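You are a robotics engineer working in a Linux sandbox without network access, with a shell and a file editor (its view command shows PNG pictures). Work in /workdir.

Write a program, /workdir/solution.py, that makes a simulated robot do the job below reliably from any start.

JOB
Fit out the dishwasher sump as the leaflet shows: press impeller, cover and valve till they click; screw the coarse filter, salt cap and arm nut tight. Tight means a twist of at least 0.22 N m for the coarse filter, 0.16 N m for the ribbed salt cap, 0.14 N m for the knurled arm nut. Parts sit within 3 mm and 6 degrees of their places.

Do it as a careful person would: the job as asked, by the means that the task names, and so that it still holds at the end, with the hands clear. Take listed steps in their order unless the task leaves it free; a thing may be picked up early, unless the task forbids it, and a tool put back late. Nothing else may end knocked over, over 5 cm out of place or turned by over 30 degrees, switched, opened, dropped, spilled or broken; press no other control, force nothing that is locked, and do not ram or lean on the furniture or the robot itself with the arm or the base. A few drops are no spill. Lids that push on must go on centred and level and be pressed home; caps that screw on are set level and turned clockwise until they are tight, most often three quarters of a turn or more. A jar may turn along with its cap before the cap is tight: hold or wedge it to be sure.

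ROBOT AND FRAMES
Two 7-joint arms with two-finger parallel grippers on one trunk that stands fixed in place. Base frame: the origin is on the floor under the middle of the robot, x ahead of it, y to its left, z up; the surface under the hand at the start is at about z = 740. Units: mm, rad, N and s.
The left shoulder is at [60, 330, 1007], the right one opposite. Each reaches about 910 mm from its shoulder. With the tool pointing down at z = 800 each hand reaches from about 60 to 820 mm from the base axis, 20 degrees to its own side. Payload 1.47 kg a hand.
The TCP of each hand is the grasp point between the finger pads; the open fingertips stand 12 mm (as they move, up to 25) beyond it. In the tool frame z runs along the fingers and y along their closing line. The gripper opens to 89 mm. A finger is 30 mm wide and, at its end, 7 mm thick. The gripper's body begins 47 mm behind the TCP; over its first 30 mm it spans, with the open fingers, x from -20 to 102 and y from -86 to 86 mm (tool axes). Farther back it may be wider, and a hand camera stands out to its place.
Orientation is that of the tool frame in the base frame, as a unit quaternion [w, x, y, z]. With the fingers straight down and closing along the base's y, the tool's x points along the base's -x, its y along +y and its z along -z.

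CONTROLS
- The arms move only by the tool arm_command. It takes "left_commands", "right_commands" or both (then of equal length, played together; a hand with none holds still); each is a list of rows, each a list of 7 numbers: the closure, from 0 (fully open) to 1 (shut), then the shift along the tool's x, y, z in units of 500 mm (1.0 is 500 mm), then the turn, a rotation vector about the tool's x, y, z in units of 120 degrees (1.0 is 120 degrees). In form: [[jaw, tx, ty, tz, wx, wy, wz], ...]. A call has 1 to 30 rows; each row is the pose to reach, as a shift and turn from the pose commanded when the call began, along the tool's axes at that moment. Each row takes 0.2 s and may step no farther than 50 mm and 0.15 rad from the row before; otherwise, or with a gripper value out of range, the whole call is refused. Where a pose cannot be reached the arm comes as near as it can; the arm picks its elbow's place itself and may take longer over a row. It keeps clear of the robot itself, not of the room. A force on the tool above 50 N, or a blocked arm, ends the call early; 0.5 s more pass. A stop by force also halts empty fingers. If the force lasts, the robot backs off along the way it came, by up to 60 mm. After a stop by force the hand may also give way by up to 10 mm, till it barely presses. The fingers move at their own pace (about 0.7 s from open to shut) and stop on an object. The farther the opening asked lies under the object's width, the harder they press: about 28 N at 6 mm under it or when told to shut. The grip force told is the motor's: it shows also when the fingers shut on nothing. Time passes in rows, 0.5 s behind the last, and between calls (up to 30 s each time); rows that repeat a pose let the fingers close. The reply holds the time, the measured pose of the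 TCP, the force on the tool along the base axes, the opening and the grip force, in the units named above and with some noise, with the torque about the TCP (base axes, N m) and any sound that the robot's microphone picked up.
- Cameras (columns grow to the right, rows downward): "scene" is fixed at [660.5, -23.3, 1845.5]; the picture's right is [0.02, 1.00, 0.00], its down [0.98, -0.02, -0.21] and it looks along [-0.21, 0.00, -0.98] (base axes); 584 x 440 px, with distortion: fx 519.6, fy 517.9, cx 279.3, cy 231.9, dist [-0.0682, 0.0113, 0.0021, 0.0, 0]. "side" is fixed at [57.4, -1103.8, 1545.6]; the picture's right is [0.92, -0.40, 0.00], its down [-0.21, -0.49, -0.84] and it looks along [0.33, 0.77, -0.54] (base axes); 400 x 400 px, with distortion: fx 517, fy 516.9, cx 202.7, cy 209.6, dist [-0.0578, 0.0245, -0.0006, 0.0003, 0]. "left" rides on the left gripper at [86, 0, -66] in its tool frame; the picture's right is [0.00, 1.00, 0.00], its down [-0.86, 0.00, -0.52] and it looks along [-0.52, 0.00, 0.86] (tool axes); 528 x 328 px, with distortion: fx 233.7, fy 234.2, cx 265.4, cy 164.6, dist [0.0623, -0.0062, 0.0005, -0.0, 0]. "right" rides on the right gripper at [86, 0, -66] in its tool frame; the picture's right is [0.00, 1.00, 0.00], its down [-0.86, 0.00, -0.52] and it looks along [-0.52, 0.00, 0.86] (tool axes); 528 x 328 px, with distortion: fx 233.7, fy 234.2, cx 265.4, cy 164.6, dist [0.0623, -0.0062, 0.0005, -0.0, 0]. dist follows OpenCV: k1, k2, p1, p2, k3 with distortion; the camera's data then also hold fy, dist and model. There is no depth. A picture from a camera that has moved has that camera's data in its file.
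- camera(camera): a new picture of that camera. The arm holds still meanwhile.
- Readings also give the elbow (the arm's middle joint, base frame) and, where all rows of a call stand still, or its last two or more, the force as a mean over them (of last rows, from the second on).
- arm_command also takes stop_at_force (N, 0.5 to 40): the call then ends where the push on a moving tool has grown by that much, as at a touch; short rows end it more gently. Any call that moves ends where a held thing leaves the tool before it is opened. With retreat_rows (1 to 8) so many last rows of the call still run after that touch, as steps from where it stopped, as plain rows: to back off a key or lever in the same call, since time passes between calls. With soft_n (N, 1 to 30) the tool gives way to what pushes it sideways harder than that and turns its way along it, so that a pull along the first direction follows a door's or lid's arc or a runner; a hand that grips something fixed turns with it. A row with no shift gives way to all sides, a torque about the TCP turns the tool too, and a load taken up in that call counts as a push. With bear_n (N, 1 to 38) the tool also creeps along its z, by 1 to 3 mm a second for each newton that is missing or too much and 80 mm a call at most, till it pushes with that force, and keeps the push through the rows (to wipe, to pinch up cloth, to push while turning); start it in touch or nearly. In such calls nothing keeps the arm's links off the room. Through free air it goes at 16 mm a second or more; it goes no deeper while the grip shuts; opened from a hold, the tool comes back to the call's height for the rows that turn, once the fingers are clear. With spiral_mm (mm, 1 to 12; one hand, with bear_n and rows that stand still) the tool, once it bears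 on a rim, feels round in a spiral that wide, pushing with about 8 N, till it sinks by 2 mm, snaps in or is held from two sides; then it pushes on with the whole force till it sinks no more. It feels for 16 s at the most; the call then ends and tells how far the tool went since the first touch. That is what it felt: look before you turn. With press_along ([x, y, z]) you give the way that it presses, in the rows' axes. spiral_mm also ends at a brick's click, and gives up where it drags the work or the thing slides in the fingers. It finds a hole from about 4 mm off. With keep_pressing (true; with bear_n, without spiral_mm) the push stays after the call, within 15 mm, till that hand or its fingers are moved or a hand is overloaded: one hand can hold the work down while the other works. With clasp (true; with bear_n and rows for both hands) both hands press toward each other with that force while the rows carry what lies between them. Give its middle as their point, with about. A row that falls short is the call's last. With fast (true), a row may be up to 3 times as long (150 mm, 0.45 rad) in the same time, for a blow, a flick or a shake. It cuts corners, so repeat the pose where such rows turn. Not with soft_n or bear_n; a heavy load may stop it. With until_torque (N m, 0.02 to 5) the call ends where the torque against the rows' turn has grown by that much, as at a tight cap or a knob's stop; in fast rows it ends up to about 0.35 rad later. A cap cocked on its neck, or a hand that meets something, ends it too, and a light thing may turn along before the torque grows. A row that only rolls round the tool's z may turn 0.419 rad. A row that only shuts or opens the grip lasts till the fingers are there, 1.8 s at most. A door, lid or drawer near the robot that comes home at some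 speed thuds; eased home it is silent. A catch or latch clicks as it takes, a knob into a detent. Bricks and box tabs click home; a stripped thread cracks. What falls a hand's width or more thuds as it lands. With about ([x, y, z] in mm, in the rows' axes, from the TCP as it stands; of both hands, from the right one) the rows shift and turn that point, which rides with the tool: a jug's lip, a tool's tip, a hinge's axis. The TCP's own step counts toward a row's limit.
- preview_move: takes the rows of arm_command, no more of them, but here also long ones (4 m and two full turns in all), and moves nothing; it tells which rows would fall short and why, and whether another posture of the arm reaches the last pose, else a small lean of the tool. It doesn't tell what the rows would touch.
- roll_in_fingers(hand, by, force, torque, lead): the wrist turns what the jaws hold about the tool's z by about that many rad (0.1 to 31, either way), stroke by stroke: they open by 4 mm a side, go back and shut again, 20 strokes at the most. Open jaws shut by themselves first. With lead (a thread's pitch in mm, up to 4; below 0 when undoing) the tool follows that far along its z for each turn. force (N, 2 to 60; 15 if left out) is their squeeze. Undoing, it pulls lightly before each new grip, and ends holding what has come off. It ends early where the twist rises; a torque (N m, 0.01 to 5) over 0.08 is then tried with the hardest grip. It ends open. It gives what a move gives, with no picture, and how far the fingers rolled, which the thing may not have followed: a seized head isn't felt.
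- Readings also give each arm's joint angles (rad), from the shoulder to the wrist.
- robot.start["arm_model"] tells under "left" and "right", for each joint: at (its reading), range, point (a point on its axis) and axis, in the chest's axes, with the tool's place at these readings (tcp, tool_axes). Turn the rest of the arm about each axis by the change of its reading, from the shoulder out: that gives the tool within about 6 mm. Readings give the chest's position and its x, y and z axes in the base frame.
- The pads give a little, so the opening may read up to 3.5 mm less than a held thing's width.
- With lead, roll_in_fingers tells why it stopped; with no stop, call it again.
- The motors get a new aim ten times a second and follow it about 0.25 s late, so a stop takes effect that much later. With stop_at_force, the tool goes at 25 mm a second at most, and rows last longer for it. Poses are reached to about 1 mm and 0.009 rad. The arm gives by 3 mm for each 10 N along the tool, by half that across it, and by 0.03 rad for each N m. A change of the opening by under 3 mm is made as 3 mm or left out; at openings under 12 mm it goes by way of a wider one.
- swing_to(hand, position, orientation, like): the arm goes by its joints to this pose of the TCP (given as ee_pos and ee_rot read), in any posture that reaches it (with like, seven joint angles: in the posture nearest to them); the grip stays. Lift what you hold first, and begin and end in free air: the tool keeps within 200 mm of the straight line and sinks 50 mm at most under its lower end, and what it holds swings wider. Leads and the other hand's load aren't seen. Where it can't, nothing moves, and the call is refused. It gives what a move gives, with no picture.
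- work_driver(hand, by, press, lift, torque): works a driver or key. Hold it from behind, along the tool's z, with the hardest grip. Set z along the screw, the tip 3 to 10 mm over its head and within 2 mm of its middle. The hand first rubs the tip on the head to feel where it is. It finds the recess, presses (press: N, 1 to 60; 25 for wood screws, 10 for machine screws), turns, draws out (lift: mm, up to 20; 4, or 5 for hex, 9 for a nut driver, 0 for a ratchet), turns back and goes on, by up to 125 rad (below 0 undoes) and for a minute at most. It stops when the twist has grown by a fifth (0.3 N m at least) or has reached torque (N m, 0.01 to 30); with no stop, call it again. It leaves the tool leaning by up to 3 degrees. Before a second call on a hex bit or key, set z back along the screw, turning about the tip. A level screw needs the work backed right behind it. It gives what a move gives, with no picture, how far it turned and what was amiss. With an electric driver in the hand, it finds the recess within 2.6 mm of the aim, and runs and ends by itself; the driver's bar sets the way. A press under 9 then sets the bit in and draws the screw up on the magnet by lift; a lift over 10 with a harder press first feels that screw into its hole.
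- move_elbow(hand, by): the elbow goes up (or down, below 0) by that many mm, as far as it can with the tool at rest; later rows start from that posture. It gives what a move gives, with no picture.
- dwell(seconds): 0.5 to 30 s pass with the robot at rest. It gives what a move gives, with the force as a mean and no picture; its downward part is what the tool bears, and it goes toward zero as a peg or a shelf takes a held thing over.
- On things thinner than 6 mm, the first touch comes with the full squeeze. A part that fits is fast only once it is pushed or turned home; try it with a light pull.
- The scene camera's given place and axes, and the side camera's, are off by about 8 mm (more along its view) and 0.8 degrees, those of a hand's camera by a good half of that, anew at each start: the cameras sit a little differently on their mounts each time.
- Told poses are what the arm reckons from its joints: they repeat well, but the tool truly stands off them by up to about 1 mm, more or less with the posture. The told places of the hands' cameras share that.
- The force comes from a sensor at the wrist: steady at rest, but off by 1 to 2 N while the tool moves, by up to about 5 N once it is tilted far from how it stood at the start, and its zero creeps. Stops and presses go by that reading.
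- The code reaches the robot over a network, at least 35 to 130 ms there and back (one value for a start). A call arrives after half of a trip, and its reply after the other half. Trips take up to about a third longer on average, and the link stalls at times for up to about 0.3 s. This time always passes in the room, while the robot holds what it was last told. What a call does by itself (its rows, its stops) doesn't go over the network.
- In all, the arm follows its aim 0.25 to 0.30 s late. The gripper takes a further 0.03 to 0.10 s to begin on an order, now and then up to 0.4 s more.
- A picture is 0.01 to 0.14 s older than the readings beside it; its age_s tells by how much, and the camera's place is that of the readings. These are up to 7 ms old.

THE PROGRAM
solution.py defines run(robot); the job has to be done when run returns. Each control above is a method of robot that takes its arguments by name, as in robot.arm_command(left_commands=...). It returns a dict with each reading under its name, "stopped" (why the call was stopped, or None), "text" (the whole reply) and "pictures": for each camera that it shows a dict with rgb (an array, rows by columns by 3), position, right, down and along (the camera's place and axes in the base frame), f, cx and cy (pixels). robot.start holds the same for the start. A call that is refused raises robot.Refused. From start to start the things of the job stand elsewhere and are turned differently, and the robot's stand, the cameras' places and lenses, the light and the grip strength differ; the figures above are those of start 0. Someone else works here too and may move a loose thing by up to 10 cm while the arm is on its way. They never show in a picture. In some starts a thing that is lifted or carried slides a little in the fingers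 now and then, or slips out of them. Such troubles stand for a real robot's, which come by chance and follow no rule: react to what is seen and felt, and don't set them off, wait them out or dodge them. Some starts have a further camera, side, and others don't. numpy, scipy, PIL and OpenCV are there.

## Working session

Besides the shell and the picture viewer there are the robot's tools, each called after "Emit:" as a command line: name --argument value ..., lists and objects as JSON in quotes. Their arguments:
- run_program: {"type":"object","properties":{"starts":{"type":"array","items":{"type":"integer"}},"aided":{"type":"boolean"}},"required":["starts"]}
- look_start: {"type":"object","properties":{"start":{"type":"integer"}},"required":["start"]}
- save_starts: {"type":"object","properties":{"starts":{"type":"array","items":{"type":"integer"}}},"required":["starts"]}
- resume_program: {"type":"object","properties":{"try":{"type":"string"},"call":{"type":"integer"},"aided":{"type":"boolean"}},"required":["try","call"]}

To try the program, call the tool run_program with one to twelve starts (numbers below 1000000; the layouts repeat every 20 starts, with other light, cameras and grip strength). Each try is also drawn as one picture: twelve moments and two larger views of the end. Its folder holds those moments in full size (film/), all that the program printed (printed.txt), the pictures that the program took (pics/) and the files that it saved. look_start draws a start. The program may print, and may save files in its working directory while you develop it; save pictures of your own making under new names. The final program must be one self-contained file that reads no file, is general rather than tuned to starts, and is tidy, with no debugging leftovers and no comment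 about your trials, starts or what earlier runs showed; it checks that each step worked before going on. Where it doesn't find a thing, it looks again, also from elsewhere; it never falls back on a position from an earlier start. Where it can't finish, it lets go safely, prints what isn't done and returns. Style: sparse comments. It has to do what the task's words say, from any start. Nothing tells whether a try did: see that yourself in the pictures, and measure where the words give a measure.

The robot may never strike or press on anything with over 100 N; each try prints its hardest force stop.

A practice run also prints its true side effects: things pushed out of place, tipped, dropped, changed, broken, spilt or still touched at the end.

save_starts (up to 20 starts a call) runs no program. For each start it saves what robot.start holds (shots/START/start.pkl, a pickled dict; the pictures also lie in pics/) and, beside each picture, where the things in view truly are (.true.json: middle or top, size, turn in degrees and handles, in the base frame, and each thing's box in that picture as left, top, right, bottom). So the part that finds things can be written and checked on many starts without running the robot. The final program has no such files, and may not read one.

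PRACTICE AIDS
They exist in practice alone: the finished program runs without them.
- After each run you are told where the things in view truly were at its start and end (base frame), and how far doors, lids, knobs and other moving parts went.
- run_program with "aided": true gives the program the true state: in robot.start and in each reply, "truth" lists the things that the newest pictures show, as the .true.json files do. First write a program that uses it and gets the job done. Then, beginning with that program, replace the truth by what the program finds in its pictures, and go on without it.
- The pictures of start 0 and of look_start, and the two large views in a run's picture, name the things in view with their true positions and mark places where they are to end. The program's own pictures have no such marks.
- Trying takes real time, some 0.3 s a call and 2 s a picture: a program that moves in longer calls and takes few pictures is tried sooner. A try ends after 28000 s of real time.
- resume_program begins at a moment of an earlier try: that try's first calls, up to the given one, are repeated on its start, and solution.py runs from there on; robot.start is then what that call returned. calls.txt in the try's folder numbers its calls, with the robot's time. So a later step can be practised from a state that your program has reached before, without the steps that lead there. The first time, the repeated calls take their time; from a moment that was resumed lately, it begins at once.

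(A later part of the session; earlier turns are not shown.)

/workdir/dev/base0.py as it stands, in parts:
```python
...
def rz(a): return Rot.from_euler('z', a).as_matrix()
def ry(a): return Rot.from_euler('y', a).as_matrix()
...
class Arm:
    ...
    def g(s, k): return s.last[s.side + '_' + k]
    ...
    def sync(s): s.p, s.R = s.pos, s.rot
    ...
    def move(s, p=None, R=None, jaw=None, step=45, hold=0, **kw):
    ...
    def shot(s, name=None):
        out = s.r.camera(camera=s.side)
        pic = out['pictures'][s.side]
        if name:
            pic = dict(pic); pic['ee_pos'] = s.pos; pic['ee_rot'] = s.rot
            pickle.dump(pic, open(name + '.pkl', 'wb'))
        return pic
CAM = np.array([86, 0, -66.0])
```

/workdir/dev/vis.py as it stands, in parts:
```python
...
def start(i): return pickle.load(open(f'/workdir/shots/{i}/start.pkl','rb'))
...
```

View /tmp/a.png

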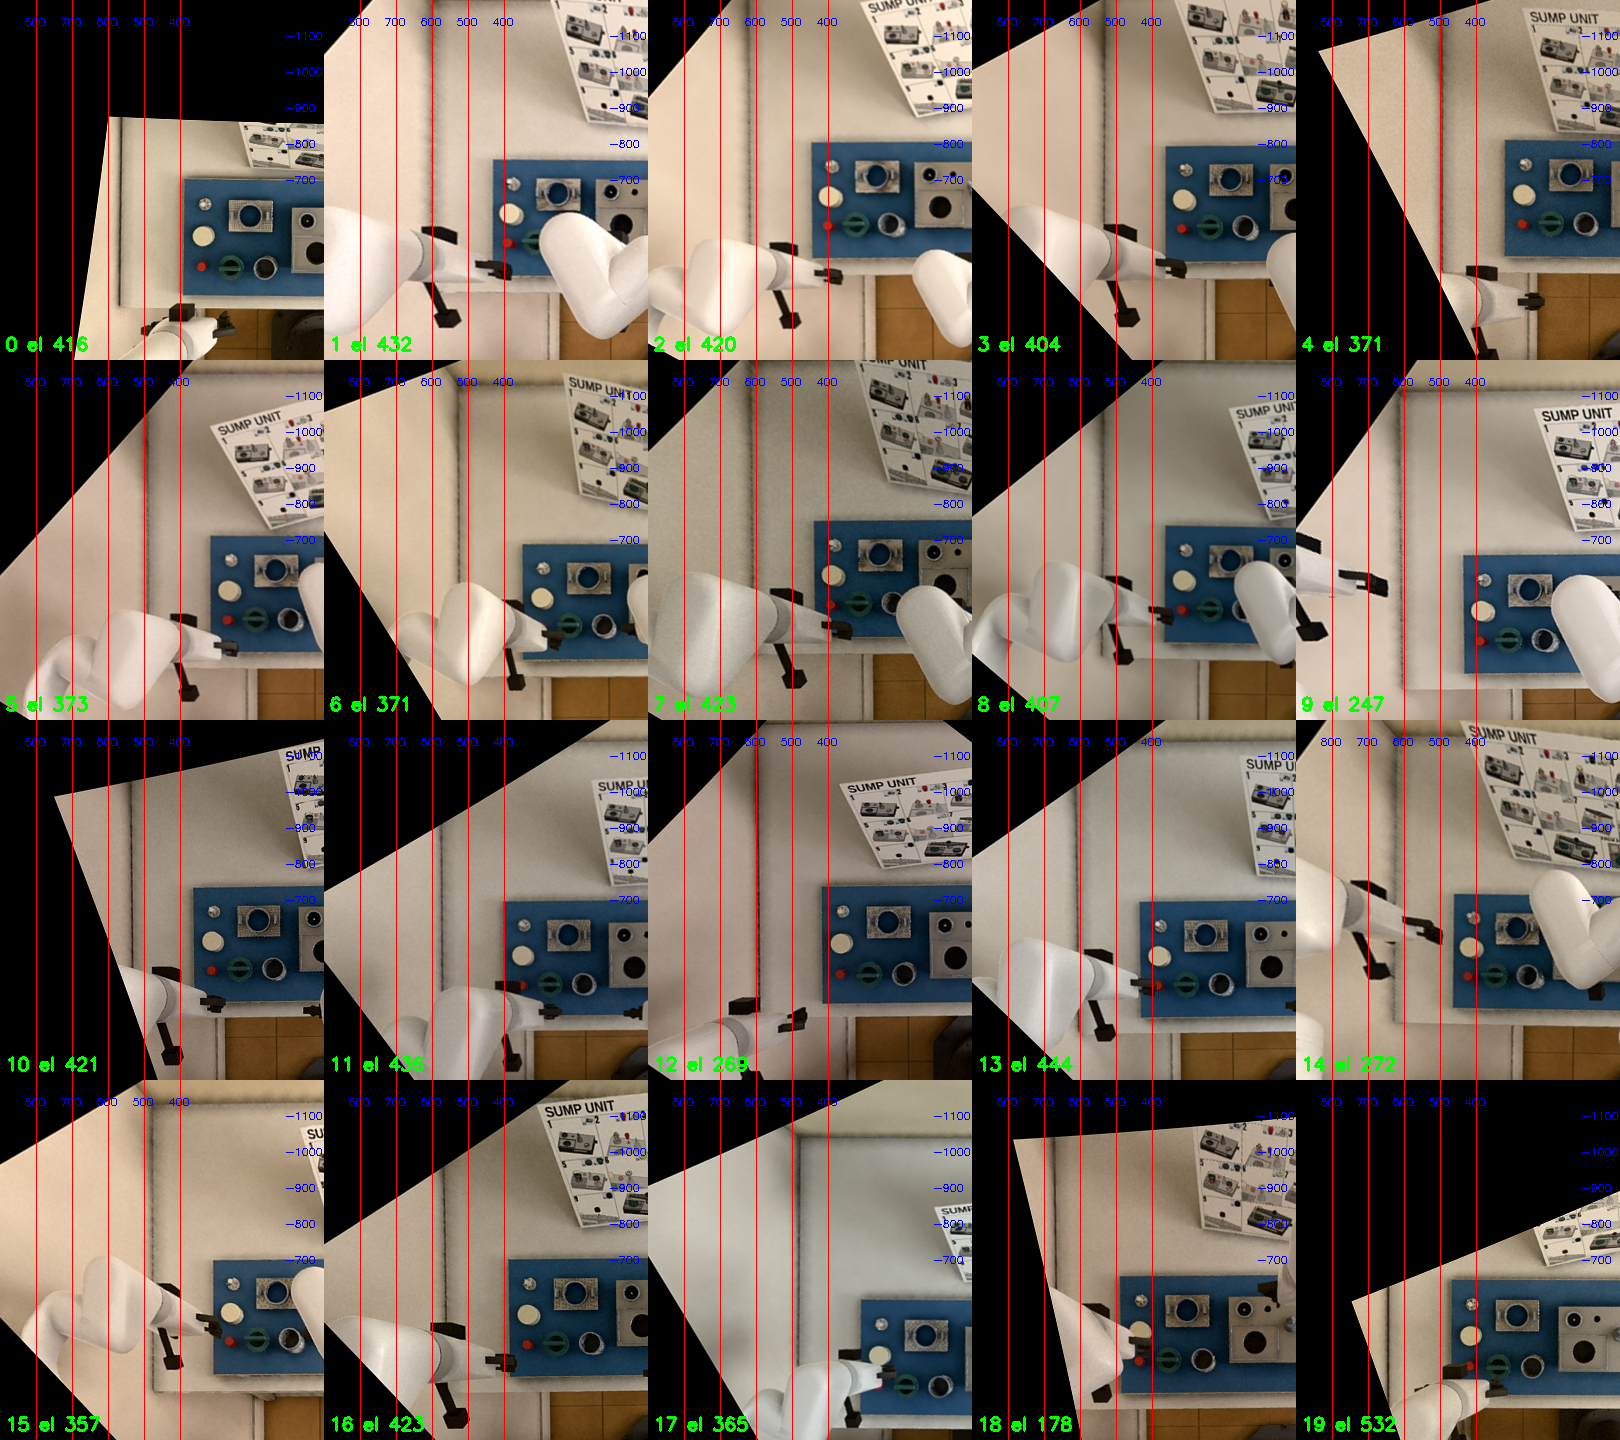

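```bash
cd /workdir/dev
cat > kin.py <<'EOF'
class Kin:
    def __init__(s, start, side):
        m = start['arm_model'][side]
        o, A = np.array(start['chest position'], float), np.array(start['chest axes'], float).T
        s.q0 = np.array(m['at']); s.lim = np.array(m['range'])
        s.pts = np.array(m['point']) @ A.T + o
        s.axes = np.array(m['axis']) @ A.T
        s.axes /= np.linalg.norm(s.axes, axis=1, keepdims=True)
        s.tcp = A @ np.array(m['tcp']) + o
        s.R0 = Rot.from_matrix(A @ np.array(m['tool_axes']).T).as_matrix()
    def fk(s, q):
        R, t = np.eye(3), np.zeros(3)
        pts, axes = [], []
        for p, a, d in zip(s.pts, s.axes, q - s.q0):
            pts.append(R @ p + t); axes.append(R @ a)
            Q = cv2.Rodrigues(a * d)[0]
            t = t + R @ (p - Q @ p); R = R @ Q
        return R @ s.tcp + t, R @ s.R0, np.array(pts), np.array(axes)
    def ik(s, p, R, q, elbow_y=None, n=40):
        q = np.array(q, float)
        for _ in range(n):
            fp, fR, pts, axes = s.fk(q)
            e = np.r_[p - fp, 300 * cv2.Rodrigues(R @ fR.T)[0].ravel()]
            J = np.vstack([np.cross(axes, fp - pts).T, 300 * axes.T])
            err = np.linalg.norm(e)
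            if elbow_y is not None:
                Je = np.cross(axes, pts[3] - pts)[:, 1] * (np.arange(7) < 3)
                J = np.vstack([J, 0.1 * Je]); e = np.r_[e, 0.1 * (elbow_y - pts[3][1])]
            dq = np.linalg.solve(J.T @ J + 30 * np.eye(7), J.T @ e)
            q = np.clip(q + dq * min(1, 0.3 / (np.abs(dq).max() + 1e-9)), s.lim[:, 0] + .03, s.lim[:, 1] - .03)
            if np.abs(dq).max() < 2e-4: break
        return q, err
def tool(yaw, tilt=0.0):
    """tool pointing down, its x (camera side) at azimuth yaw; tilt>0 swings fingertips away from camera side"""
    return rz(yaw) @ ry(tilt) @ np.diag([1.0, -1.0, -1.0])
def quat(R):
    x, y, z, w = Rot.from_matrix(R).as_quat(); return [float(v) for v in (w, x, y, z)]
EOF
cat > e2.py <<'EOF'
ALONG = np.array([-0.517, 0, 0.856])
def info(a, tag=''):
    print(tag, 'cmd', a.p.round(1), 'err', (a.pos - a.p).round(1), 'q', a.g('joint angles'), 'el', a.g('elbow'), 't', a.last['time'])
def goto(a, p, R):
    a.move(p, R)
    if np.linalg.norm(a.pos - a.p) > 3:
        info(a, 'SHORT'); a.sync()
def run(robot):
    R, L = Arm(robot, 'right'), Arm(robot, 'left')
    T = {t['name']: np.array(t['centre']) for t in robot.start['truth']}
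    K = Kin(robot.start, 'left')
    def turn(a, y0, y1, p):
        n = int(abs(y1 - y0) / 1.5) + 1
        for k in range(1, n + 1): goto(a, p, tool(y0 + (y1 - y0) * k / n))
    def look(a, pt, yaw, d, name, tilt=0, zmin=0, drop=0.0):
        Rt = tool(yaw, tilt)
        ray = Rt @ ry(-drop) @ ALONG
        while True:
            p = np.array(pt) - ray * d - Rt @ CAM
            if p[2] >= zmin: break
            d += 2
        goto(a, p, Rt); info(a, name); a.shot(name)
    goto(R, [450, -250, 1000], R.R)
    turn(L, np.pi, 0, [480, 300, 1000]); info(L)
    for rep, yaw in enumerate([0, -np.pi/2]):
        if rep: turn(L, 0, yaw, [500, 300, 950])
        for n in ['pump impeller', 'pump cover', 'check valve', 'coarse filter', 'micro filter', 'flat filter']:
            look(L, T[n], yaw, 120, 'L_%s_%d' % (n.replace(' ', '_'), rep), zmin=850 if n != 'pump impeller' else 820)
            goto(L, L.p + [0, 0, 30], L.R)
    goto(L, [400, 330, 1000], L.R)
    turn(R, np.pi, np.pi/2, [480, -200, 1000])
    H = T['sump housing']
    for rep, yaw in enumerate([np.pi/2, 0, -np.pi/2]):
        if rep: turn(R, yaw + np.pi/2, yaw, [480, -200, 1000])
        look(R, H + [0, 10, -10], yaw, 260, 'R_housing_%d' % rep)
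        for n, d in [('well', [45, 100, -12]), ('sump', [-35, 75, -12]), ('tower', [5, -10, 30]), ('salt', [-45, -80, -5])]:
            look(R, H + d, yaw, 120, 'R_%s_%d' % (n, rep), zmin=910)
        if rep < 2:
            for n in ['seal ring', 'bearing ring', 'knurled arm nut', 'thrust washer', 'ribbed salt cap', 'short spray arm']:
                look(R, T[n], yaw, 110, 'R_%s_%d' % (n.replace(' ', '_'), rep), zmin=850 if 'arm' != n[-3:] else 900)
            goto(R, R.p + [0, 0, 100], R.R)
EOF
cat base0.py kin.py e2.py > ../solution.py
```

```text
(no output)
```

Emit:
run_program --starts '[14]' --aided true

```text
start 14: the program ran to its end; ended at 100 s after 105 calls; force stops 0; side effects: none; picture: runs/004_start14/film.png
truly, at the start (base frame, mm): micro filter middle [463.0, 235.0, 785.0], turned -90.0 degrees; flat filter middle [598.0, 280.0, 781.0], turned -90.0 degrees; seal ring middle [453.0, -165.0, 764.0], turned -90.0 degrees; bearing ring middle [538.0, -165.0, 765.0], turned -90.0 degrees; short spray arm middle [538.0, -340.0, 769.0], turned 0.0 degrees; thrust washer middle [538.0, -245.0, 764.0], turned -90.0 degrees; pump impeller middle [628.0, 405.0, 774.0], turned -90.0 degrees; pump cover middle [543.0, 405.0, 773.0], turned -90.0 degrees; check valve middle [463.0, 405.0, 776.0], turned -90.0 degrees; coarse filter middle [463.0, 325.0, 790.0], turned -90.0 degrees; ribbed salt cap middle [453.0, -255.0, 771.0], turned -90.0 degrees; knurled arm nut middle [613.0, -205.0, 771.0], turned -90.0 degrees; sump housing middle [538.0, 24.0, 823.0], turned -90.0 degrees; sump kit board middle [538.0, 35.0, 755.0], turned -90.0 degrees
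truly, at the end (base frame, mm): micro filter middle [463.0, 235.0, 785.0], turned -90.0 degrees; flat filter middle [598.0, 280.0, 781.0], turned -90.0 degrees; seal ring middle [453.0, -165.0, 764.0], turned -90.0 degrees; bearing ring middle [538.0, -165.0, 765.0], turned -90.0 degrees; short spray arm middle [538.0, -340.0, 769.0], turned 0.0 degrees; thrust washer middle [538.0, -245.0, 764.0], turned -90.0 degrees; pump impeller middle [628.0, 405.0, 774.0], turned -90.0 degrees; pump cover middle [543.0, 405.0, 773.0], turned -90.0 degrees; check valve middle [463.0, 405.0, 776.0], turned -90.0 degrees; coarse filter middle [463.0, 325.0, 790.0], turned -90.0 degrees; ribbed salt cap middle [453.0, -255.0, 771.0], turned -90.0 degrees; knurled arm nut middle [613.0, -205.0, 771.0], turned -90.0 degrees; sump housing middle [538.0, 24.0, 823.0], turned -90.0 degrees; sump kit board middle [538.0, 35.0, 755.0], turned -90.0 degrees; sump leaflet middle [876.0, 87.0, 873.0], turned -97.0 degrees
] el [98.0, -321.0, 1301.9] t 62.1
R_short_spray_arm_0 cmd [ 538.  -306.1  901.6] err [0.1 1.1 0.1] q [-0.009, 0.105, 0.061, 2.114, -0.005, 0.925, -1.515] el [143.0, -326.9, 1292.9] t 64.0
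R_housing_1 cmd [586.4  34.  969.6] err [0.9 0.  0.2] q [0.389, 0.648, 0.346, 1.159, -0.213, 1.37, 0.71] el [253.3, -232.1, 1211.1] t 71.5
R_well_1 cmd [597.3 124.  911.1] err [-0.1 -0.7  1.1] q [0.604, 1.051, 0.3, 0.616, -0.262, 1.497, 0.773] el [281.1, -158.9, 1108.9] t 73.4
R_sump_1 cmd [517.3  99.  911.1] err [-0.3  0.9 -0.7] q [0.503, 0.614, 0.353, 1.386, -0.22, 1.178, 0.876] el [235.2, -212.9, 1217.9] t 75.3
R_tower_1 cmd [531.4  14.  910.3] err [-0.4  0.6 -0.3] q [0.349, 0.449, 0.344, 1.639, -0.168, 1.08, 0.737] el [215.1, -254.9, 1249.9] t 76.5
R_salt_1 cmd [503.2 -56.  911.2] err [-0.1  0.8 -0.3] q [0.241, 0.236, 0.339, 1.929, -0.094, 0.991, 0.62] el [168.9, -285.1, 1280.1] t 78.3
R_seal_ring_1 cmd [ 459.  -165.   850.4] err [-0.1  0.2  0.9] q [0.12, 0.049, 0.272, 2.351, -0.019, 0.74, 0.403] el [122.0, -308.1, 1297.1] t 79.5
R_bearing_ring_1 cmd [ 544.  -165.   851.4] err [ 0.6  0.2 -0.2] q [0.108, 0.291, 0.234, 2.033, -0.091, 0.829, 0.391] el [191.1, -304.1, 1272.9] t 80.5
R_knurled_arm_nut_1 cmd [ 614.9 -205.   850.5] err [0.4 0.  0.4] q [0.056, 0.461, 0.19, 1.778, -0.105, 0.913, 0.288] el [235.9, -310.1, 1245.9] t 81.5
R_thrust_washer_1 cmd [ 544.  -245.   850.4] err [-0.2  0.5  0.7] q [-0.009, 0.225, 0.19, 2.122, -0.059, 0.796, 0.216] el [176.0, -321.0, 1281.0] t 82.7
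R_ribbed_salt_cap_1 cmd [ 454.9 -255.   850.5] err [-1.   0.5 -0. ] q [-0.012, -0.047, 0.202, 2.464, 0.012, 0.717, 0.178] el [97.9, -320.0, 1302.0] t 83.6
R_short_spray_arm_1 cmd [ 571.9 -340.   901.6] err [0.5 0.2 0.6] q [-0.113, 0.209, 0.099, 1.977, -0.026, 0.956, -0.003] el [172.0, -337.0, 1283.0] t 85.2
R_housing_2 cmd [538.  -14.4 969.6] err [-0.5 -0.8  0.6] q [0.237, 0.368, 0.419, 1.587, -0.159, 1.218, 2.258] el [201.1, -274.1, 1263.0] t 92.5
R_well_2 cmd [583.  109.7 911.1] err [ 0.8 -0.4  1.8] q [0.525, 0.887, 0.353, 0.922, -0.279, 1.372, 2.384] el [273.9, -184.9, 1153.8] t 94.6
R_sump_2 cmd [503.   84.7 911.1] err [0.5 0.7 0. ] q [0.417, 0.552, 0.438, 1.501, -0.25, 1.143, 2.475] el [228.2, -231.3, 1231.9] t 96.4
R_tower_2 cmd [543.   25.6 910.3] err [0.2 0.3 0.2] q [0.312, 0.518, 0.41, 1.546, -0.223, 1.122, 2.344] el [232.0, -253.0, 1238.1] t 97.6
R_salt_2 cmd [493.  -66.2 911.2] err [-0.1  0.6  0.8] q [0.159, 0.194, 0.412, 1.984, -0.096, 0.979, 2.19] el [159.0, -293.0, 1284.9] t 99.5
```

```bash
cd /workdir/runs/004_start14; head -16 printed.txt | cut -c1-170; cat > /workdir/dev/mont.py <<'EOF'
import pickle,cv2,numpy as np,sys
def load(n):
    if n.endswith('.png'): return cv2.imread(n)
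    return pickle.load(open(n if n.endswith('.pkl') else n+'.pkl','rb'))['rgb'][...,::-1].copy()
def mont(names,out,cols=3,crop=None,sc=2,gamma=1.0):
    ims=[]
    for n in names:
        im=load(n) if isinstance(n,str) else n
        if crop: im=im[crop[1]:crop[3],crop[0]:crop[2]]
        im=cv2.resize(im,None,fx=sc,fy=sc,interpolation=cv2.INTER_CUBIC)
        if gamma!=1: im=(255*(im/255.)**gamma).astype(np.uint8)
        if isinstance(n,str): cv2.putText(im,n.split('/')[-1],(4,14),0,0.5,(0,255,255),1)
        ims.append(im)
    while len(ims)%cols: ims.append(np.zeros_like(ims[0]))
    cv2.imwrite(out,np.vstack([np.hstack(ims[k:k+cols]) for k in range(0,len(ims),cols)]))
EOF
PYTHONPATH=/workdir/dev python3 -c "
from mont import *
mont(['L_%s_%d'%(n,k) for k in (0,1) for n in ['pump_impeller','pump_cover','check_valve']],'/tmp/a.png',3,(195,95,335,235),3.5,0.8)
mont(['L_%s_%d'%(n,k) for k in (0,1) for n in ['coarse_filter','micro_filter','flat_filter']],'/tmp/b.png',3,(145,65,385,265),2.4,0.7)
mont(['R_housing_0','R_housing_1','R_well_1','R_sump_2'],'/tmp/c.png',2,None,1.7,0.7)
"
```

```text
 cmd [ 480.  300. 1000.] err [0.4 0.  0. ] q [-0.527, -0.213, 0.552, 2.136, 0.122, 1.192, -0.03] el [58.1, 297.0, 1303.0] t 8.1
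L_pump_impeller_0 cmd [610.2 405.  821. ] err [ 0.6 -0.6  0.6] q [-0.51, 0.501, 0.419, 1.854, -0.26, 0.845, 0.038] el [229.9, 400.9, 1241.1] t 9.8
L_pump_cover_0 cmd [543.9 405.  850.8] err [-0.2  0.1  0.3] q [-0.593, 0.241, 0.454, 2.126, -0.143, 0.803, -0.051] el [169.0, 375.8, 1280.0] t 11.8
L_check_valve_0 cmd [461.8 405.  850.4] err [ 0.9 -0.7  0. ] q [-0.632, -0.017, 0.449, 2.428, 0.014, 0.733, -0.194] el [106.8, 337.1, 1300.9] t 14.3
L_coarse_filter_0 cmd [453.5 325.  850.7] err [ 0.3 -0.1 -0.5] q [-0.522, -0.075, 0.538, 2.484, 0.058, 0.726, -0.03] el [93.1, 318.0, 1303.0] t 16.8
L_micro_filter_0 cmd [456.6 235.  850.8] err [-0.2  0.1 -0.1] q [-0.501, -0.03, 0.737, 2.433, 0.031, 0.733, 0.211] el [103.0, 314.0, 1301.1] t 18.9
L_flat_filter_0 cmd [593.7 280.  850.2] err [ 0.2 -0.3 -0.2] q [-0.475, 0.431, 0.627, 1.922, -0.318, 0.89, 0.311] el [217.0, 376.1, 1255.1] t 21.5
L_pump_impeller_1 cmd [628.  422.8 821. ] err [ 0.7 -0.4  0. ] q [-0.613, 0.59, 0.527, 1.756, -0.36, 0.895, -1.506] el [238.9, 424.2, 1225.1] t 27.5
L_pump_cover_1 cmd [543.  404.1 850.8] err [ 0.8 -0.7  0.5] q [-0.74, 0.262, 0.611, 2.126, -0.206, 0.81, -1.574] el [167.1, 386.9, 1278.9] t 30.2
L_check_valve_1 cmd [463.  406.2 850.4] err [ 0.  -0.1 -0.6] q [-0.806, -0.021, 0.62, 2.431, 0.017, 0.724, -1.773] el [108.1, 335.8, 1301.1] t 32.7
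L_coarse_filter_1 cmd [463.  334.5 850.7] err [ 0.2 -0.1 -0.6] q [-0.703, -0.045, 0.693, 2.452, 0.042, 0.726, -1.614] el [101.9, 322.0, 1302.0] t 34.5
L_micro_filter_1 cmd [463.  241.4 850.8] err [-0.2 -0.5 -0.2] q [-0.579, -0.012, 0.798, 2.417, 0.009, 0.733, -1.361] el [108.0, 317.0, 1300.0] t 36.5
L_flat_filter_1 cmd [598.  284.3 850.2] err [-0.7 -0.5  1. ] q [-0.56, 0.468, 0.721, 1.906, -0.386, 0.911, -1.225] el [220.0, 390.0, 1250.9] t 39.4
R_housing_0 cmd [538.   82.4 969.6] err [ 0.6 -0.4 -0.1] q [0.545, 0.595, 0.25, 1.225, -0.14, 1.342, -0.784] el [230.0, -212.0, 1221.0] t 48.2
R_well_0 cmd [583.  138.3 911.1] err [ 0.4 -0.7  1.5] q [0.656, 1.04, 0.216, 0.621, -0.183, 1.494, -0.787] el [274.1, -151.0, 1111.0] t 50.2
R_sump_0 cmd [503.  113.3 911.1] err [-0.8  0.4 -0.7] q [0.593, 0.602, 0.265, 1.389, -0.157, 1.175, -0.695] el [223.9, -202.0, 1220.0] t 52.1Traceback (most recent call last):
  File "<string>", line 2, in <module>
    from mont import *
  File "/workdir/dev/mont.py", line 1, in <module>
    import pickle,cv2,numpy as np,sys
ModuleNotFoundError: No module named 'cv2'
```

View /tmp/a.png

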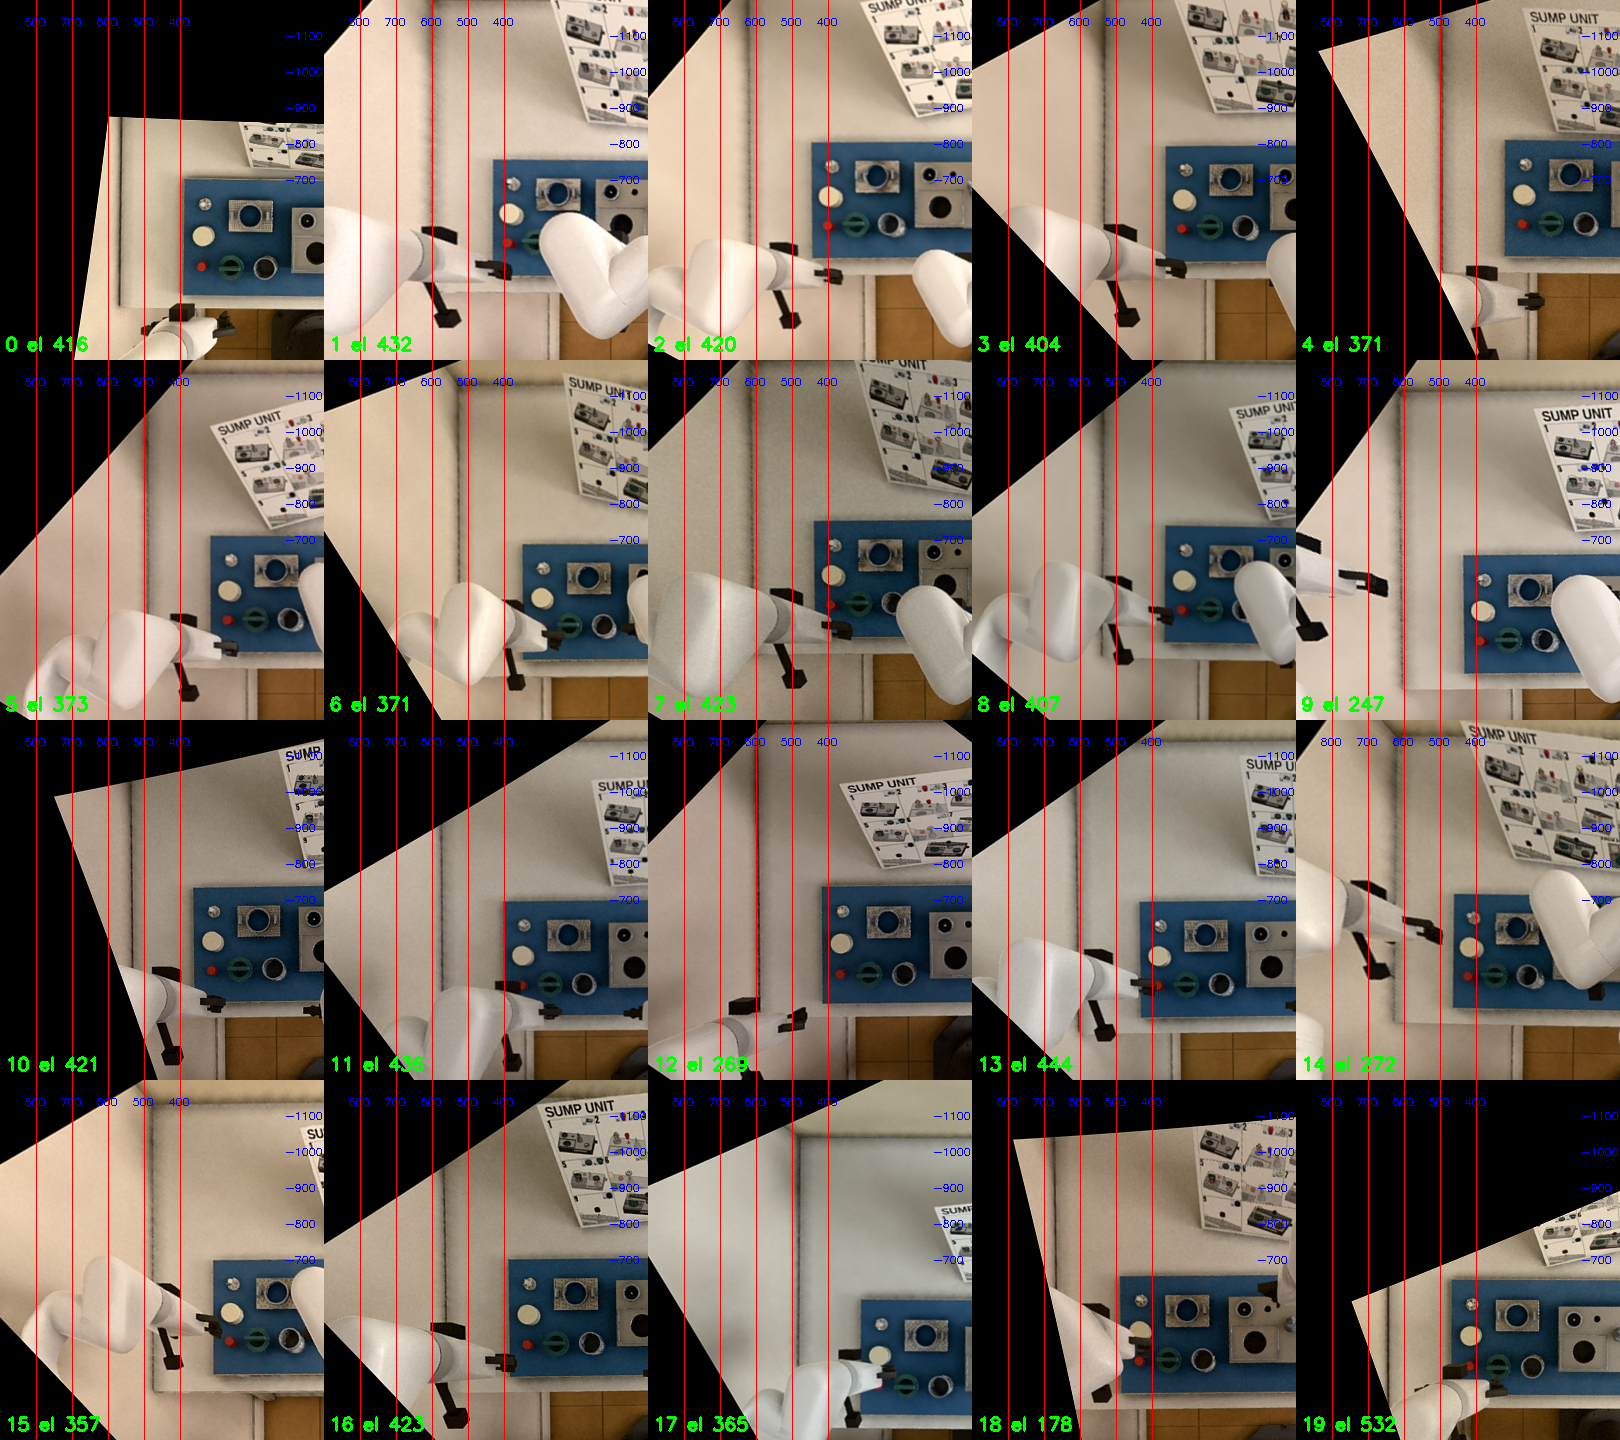

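View /tmp/b.png

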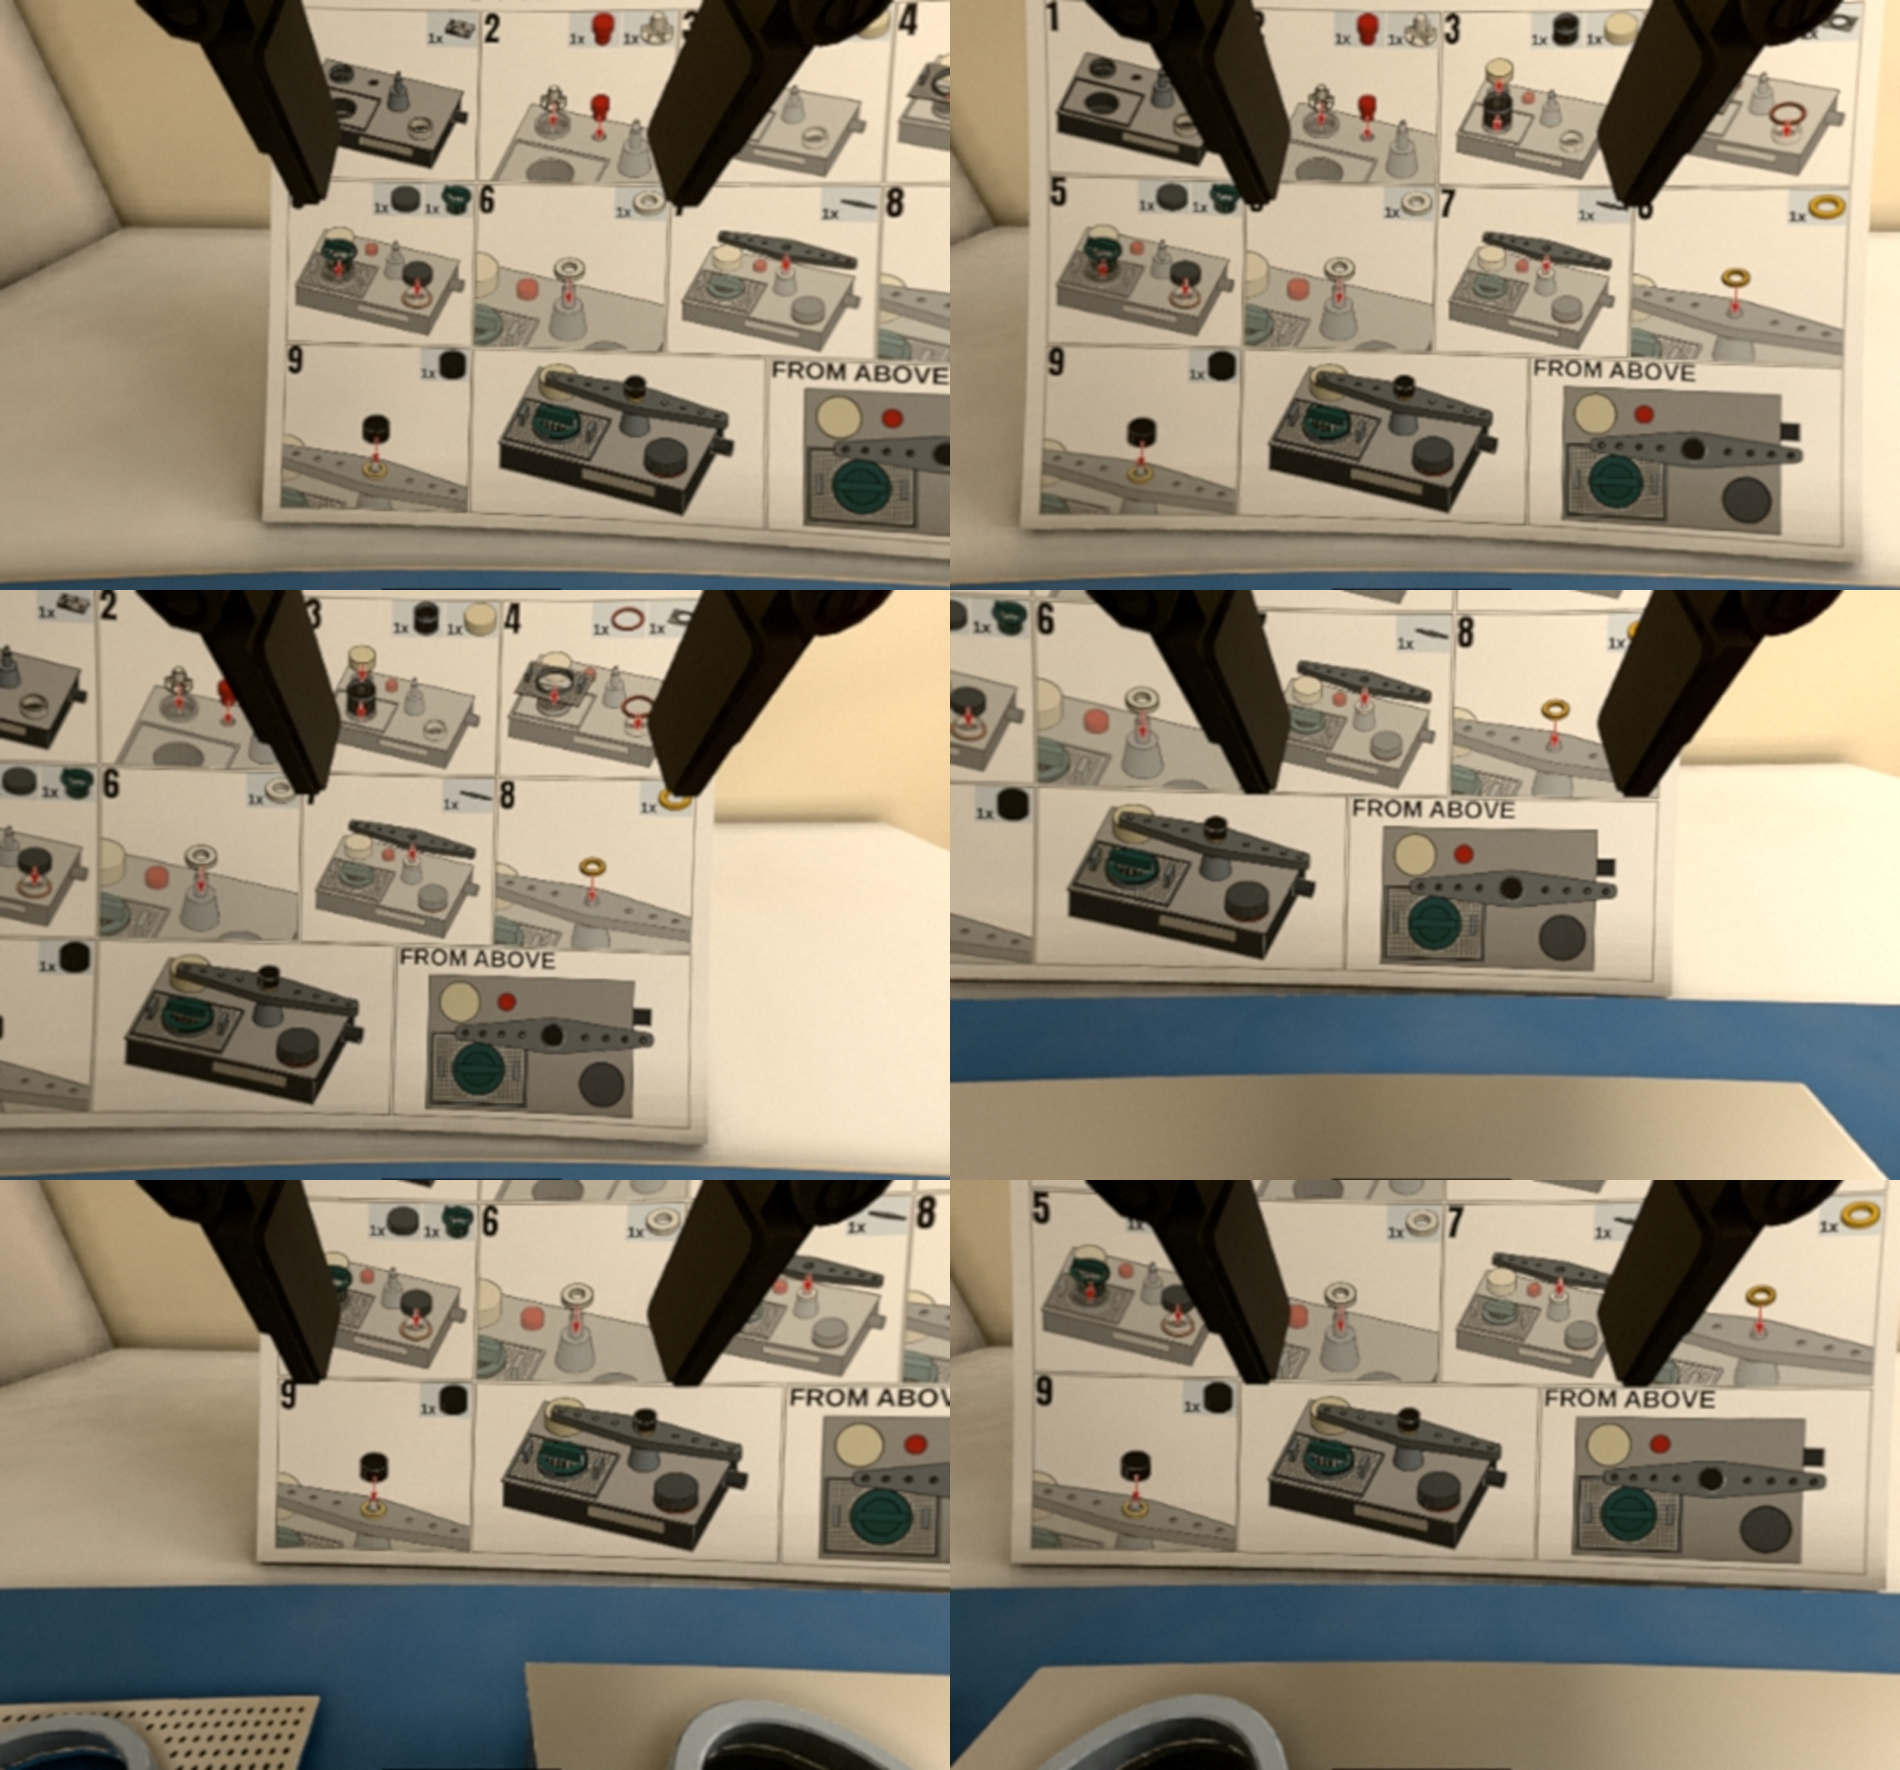

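View /tmp/c.png

```text
The path /tmp/c.png does not exist. Please provide a valid path.
```

```bash
cd /workdir/runs/004_start14; python3 -c "
import sys; sys.path.insert(0,'/workdir/dev')
from mont import *
mont(['L_%s_%d'%(n,k) for k in (0,1) for n in ['pump_impeller','pump_cover','check_valve']],'/tmp/a1.png',3,(195,95,335,235),3.2,0.8)
mont(['L_%s_%d'%(n,k) for k in (0,1) for n in ['coarse_filter','micro_filter','flat_filter']],'/tmp/b1.png',3,(145,65,385,265),2.2,0.7)
mont(['R_housing_0','R_housing_1','R_well_1','R_sump_2'],'/tmp/c1.png',2,None,1.5,0.7)
"
```

```text
(no output)
```

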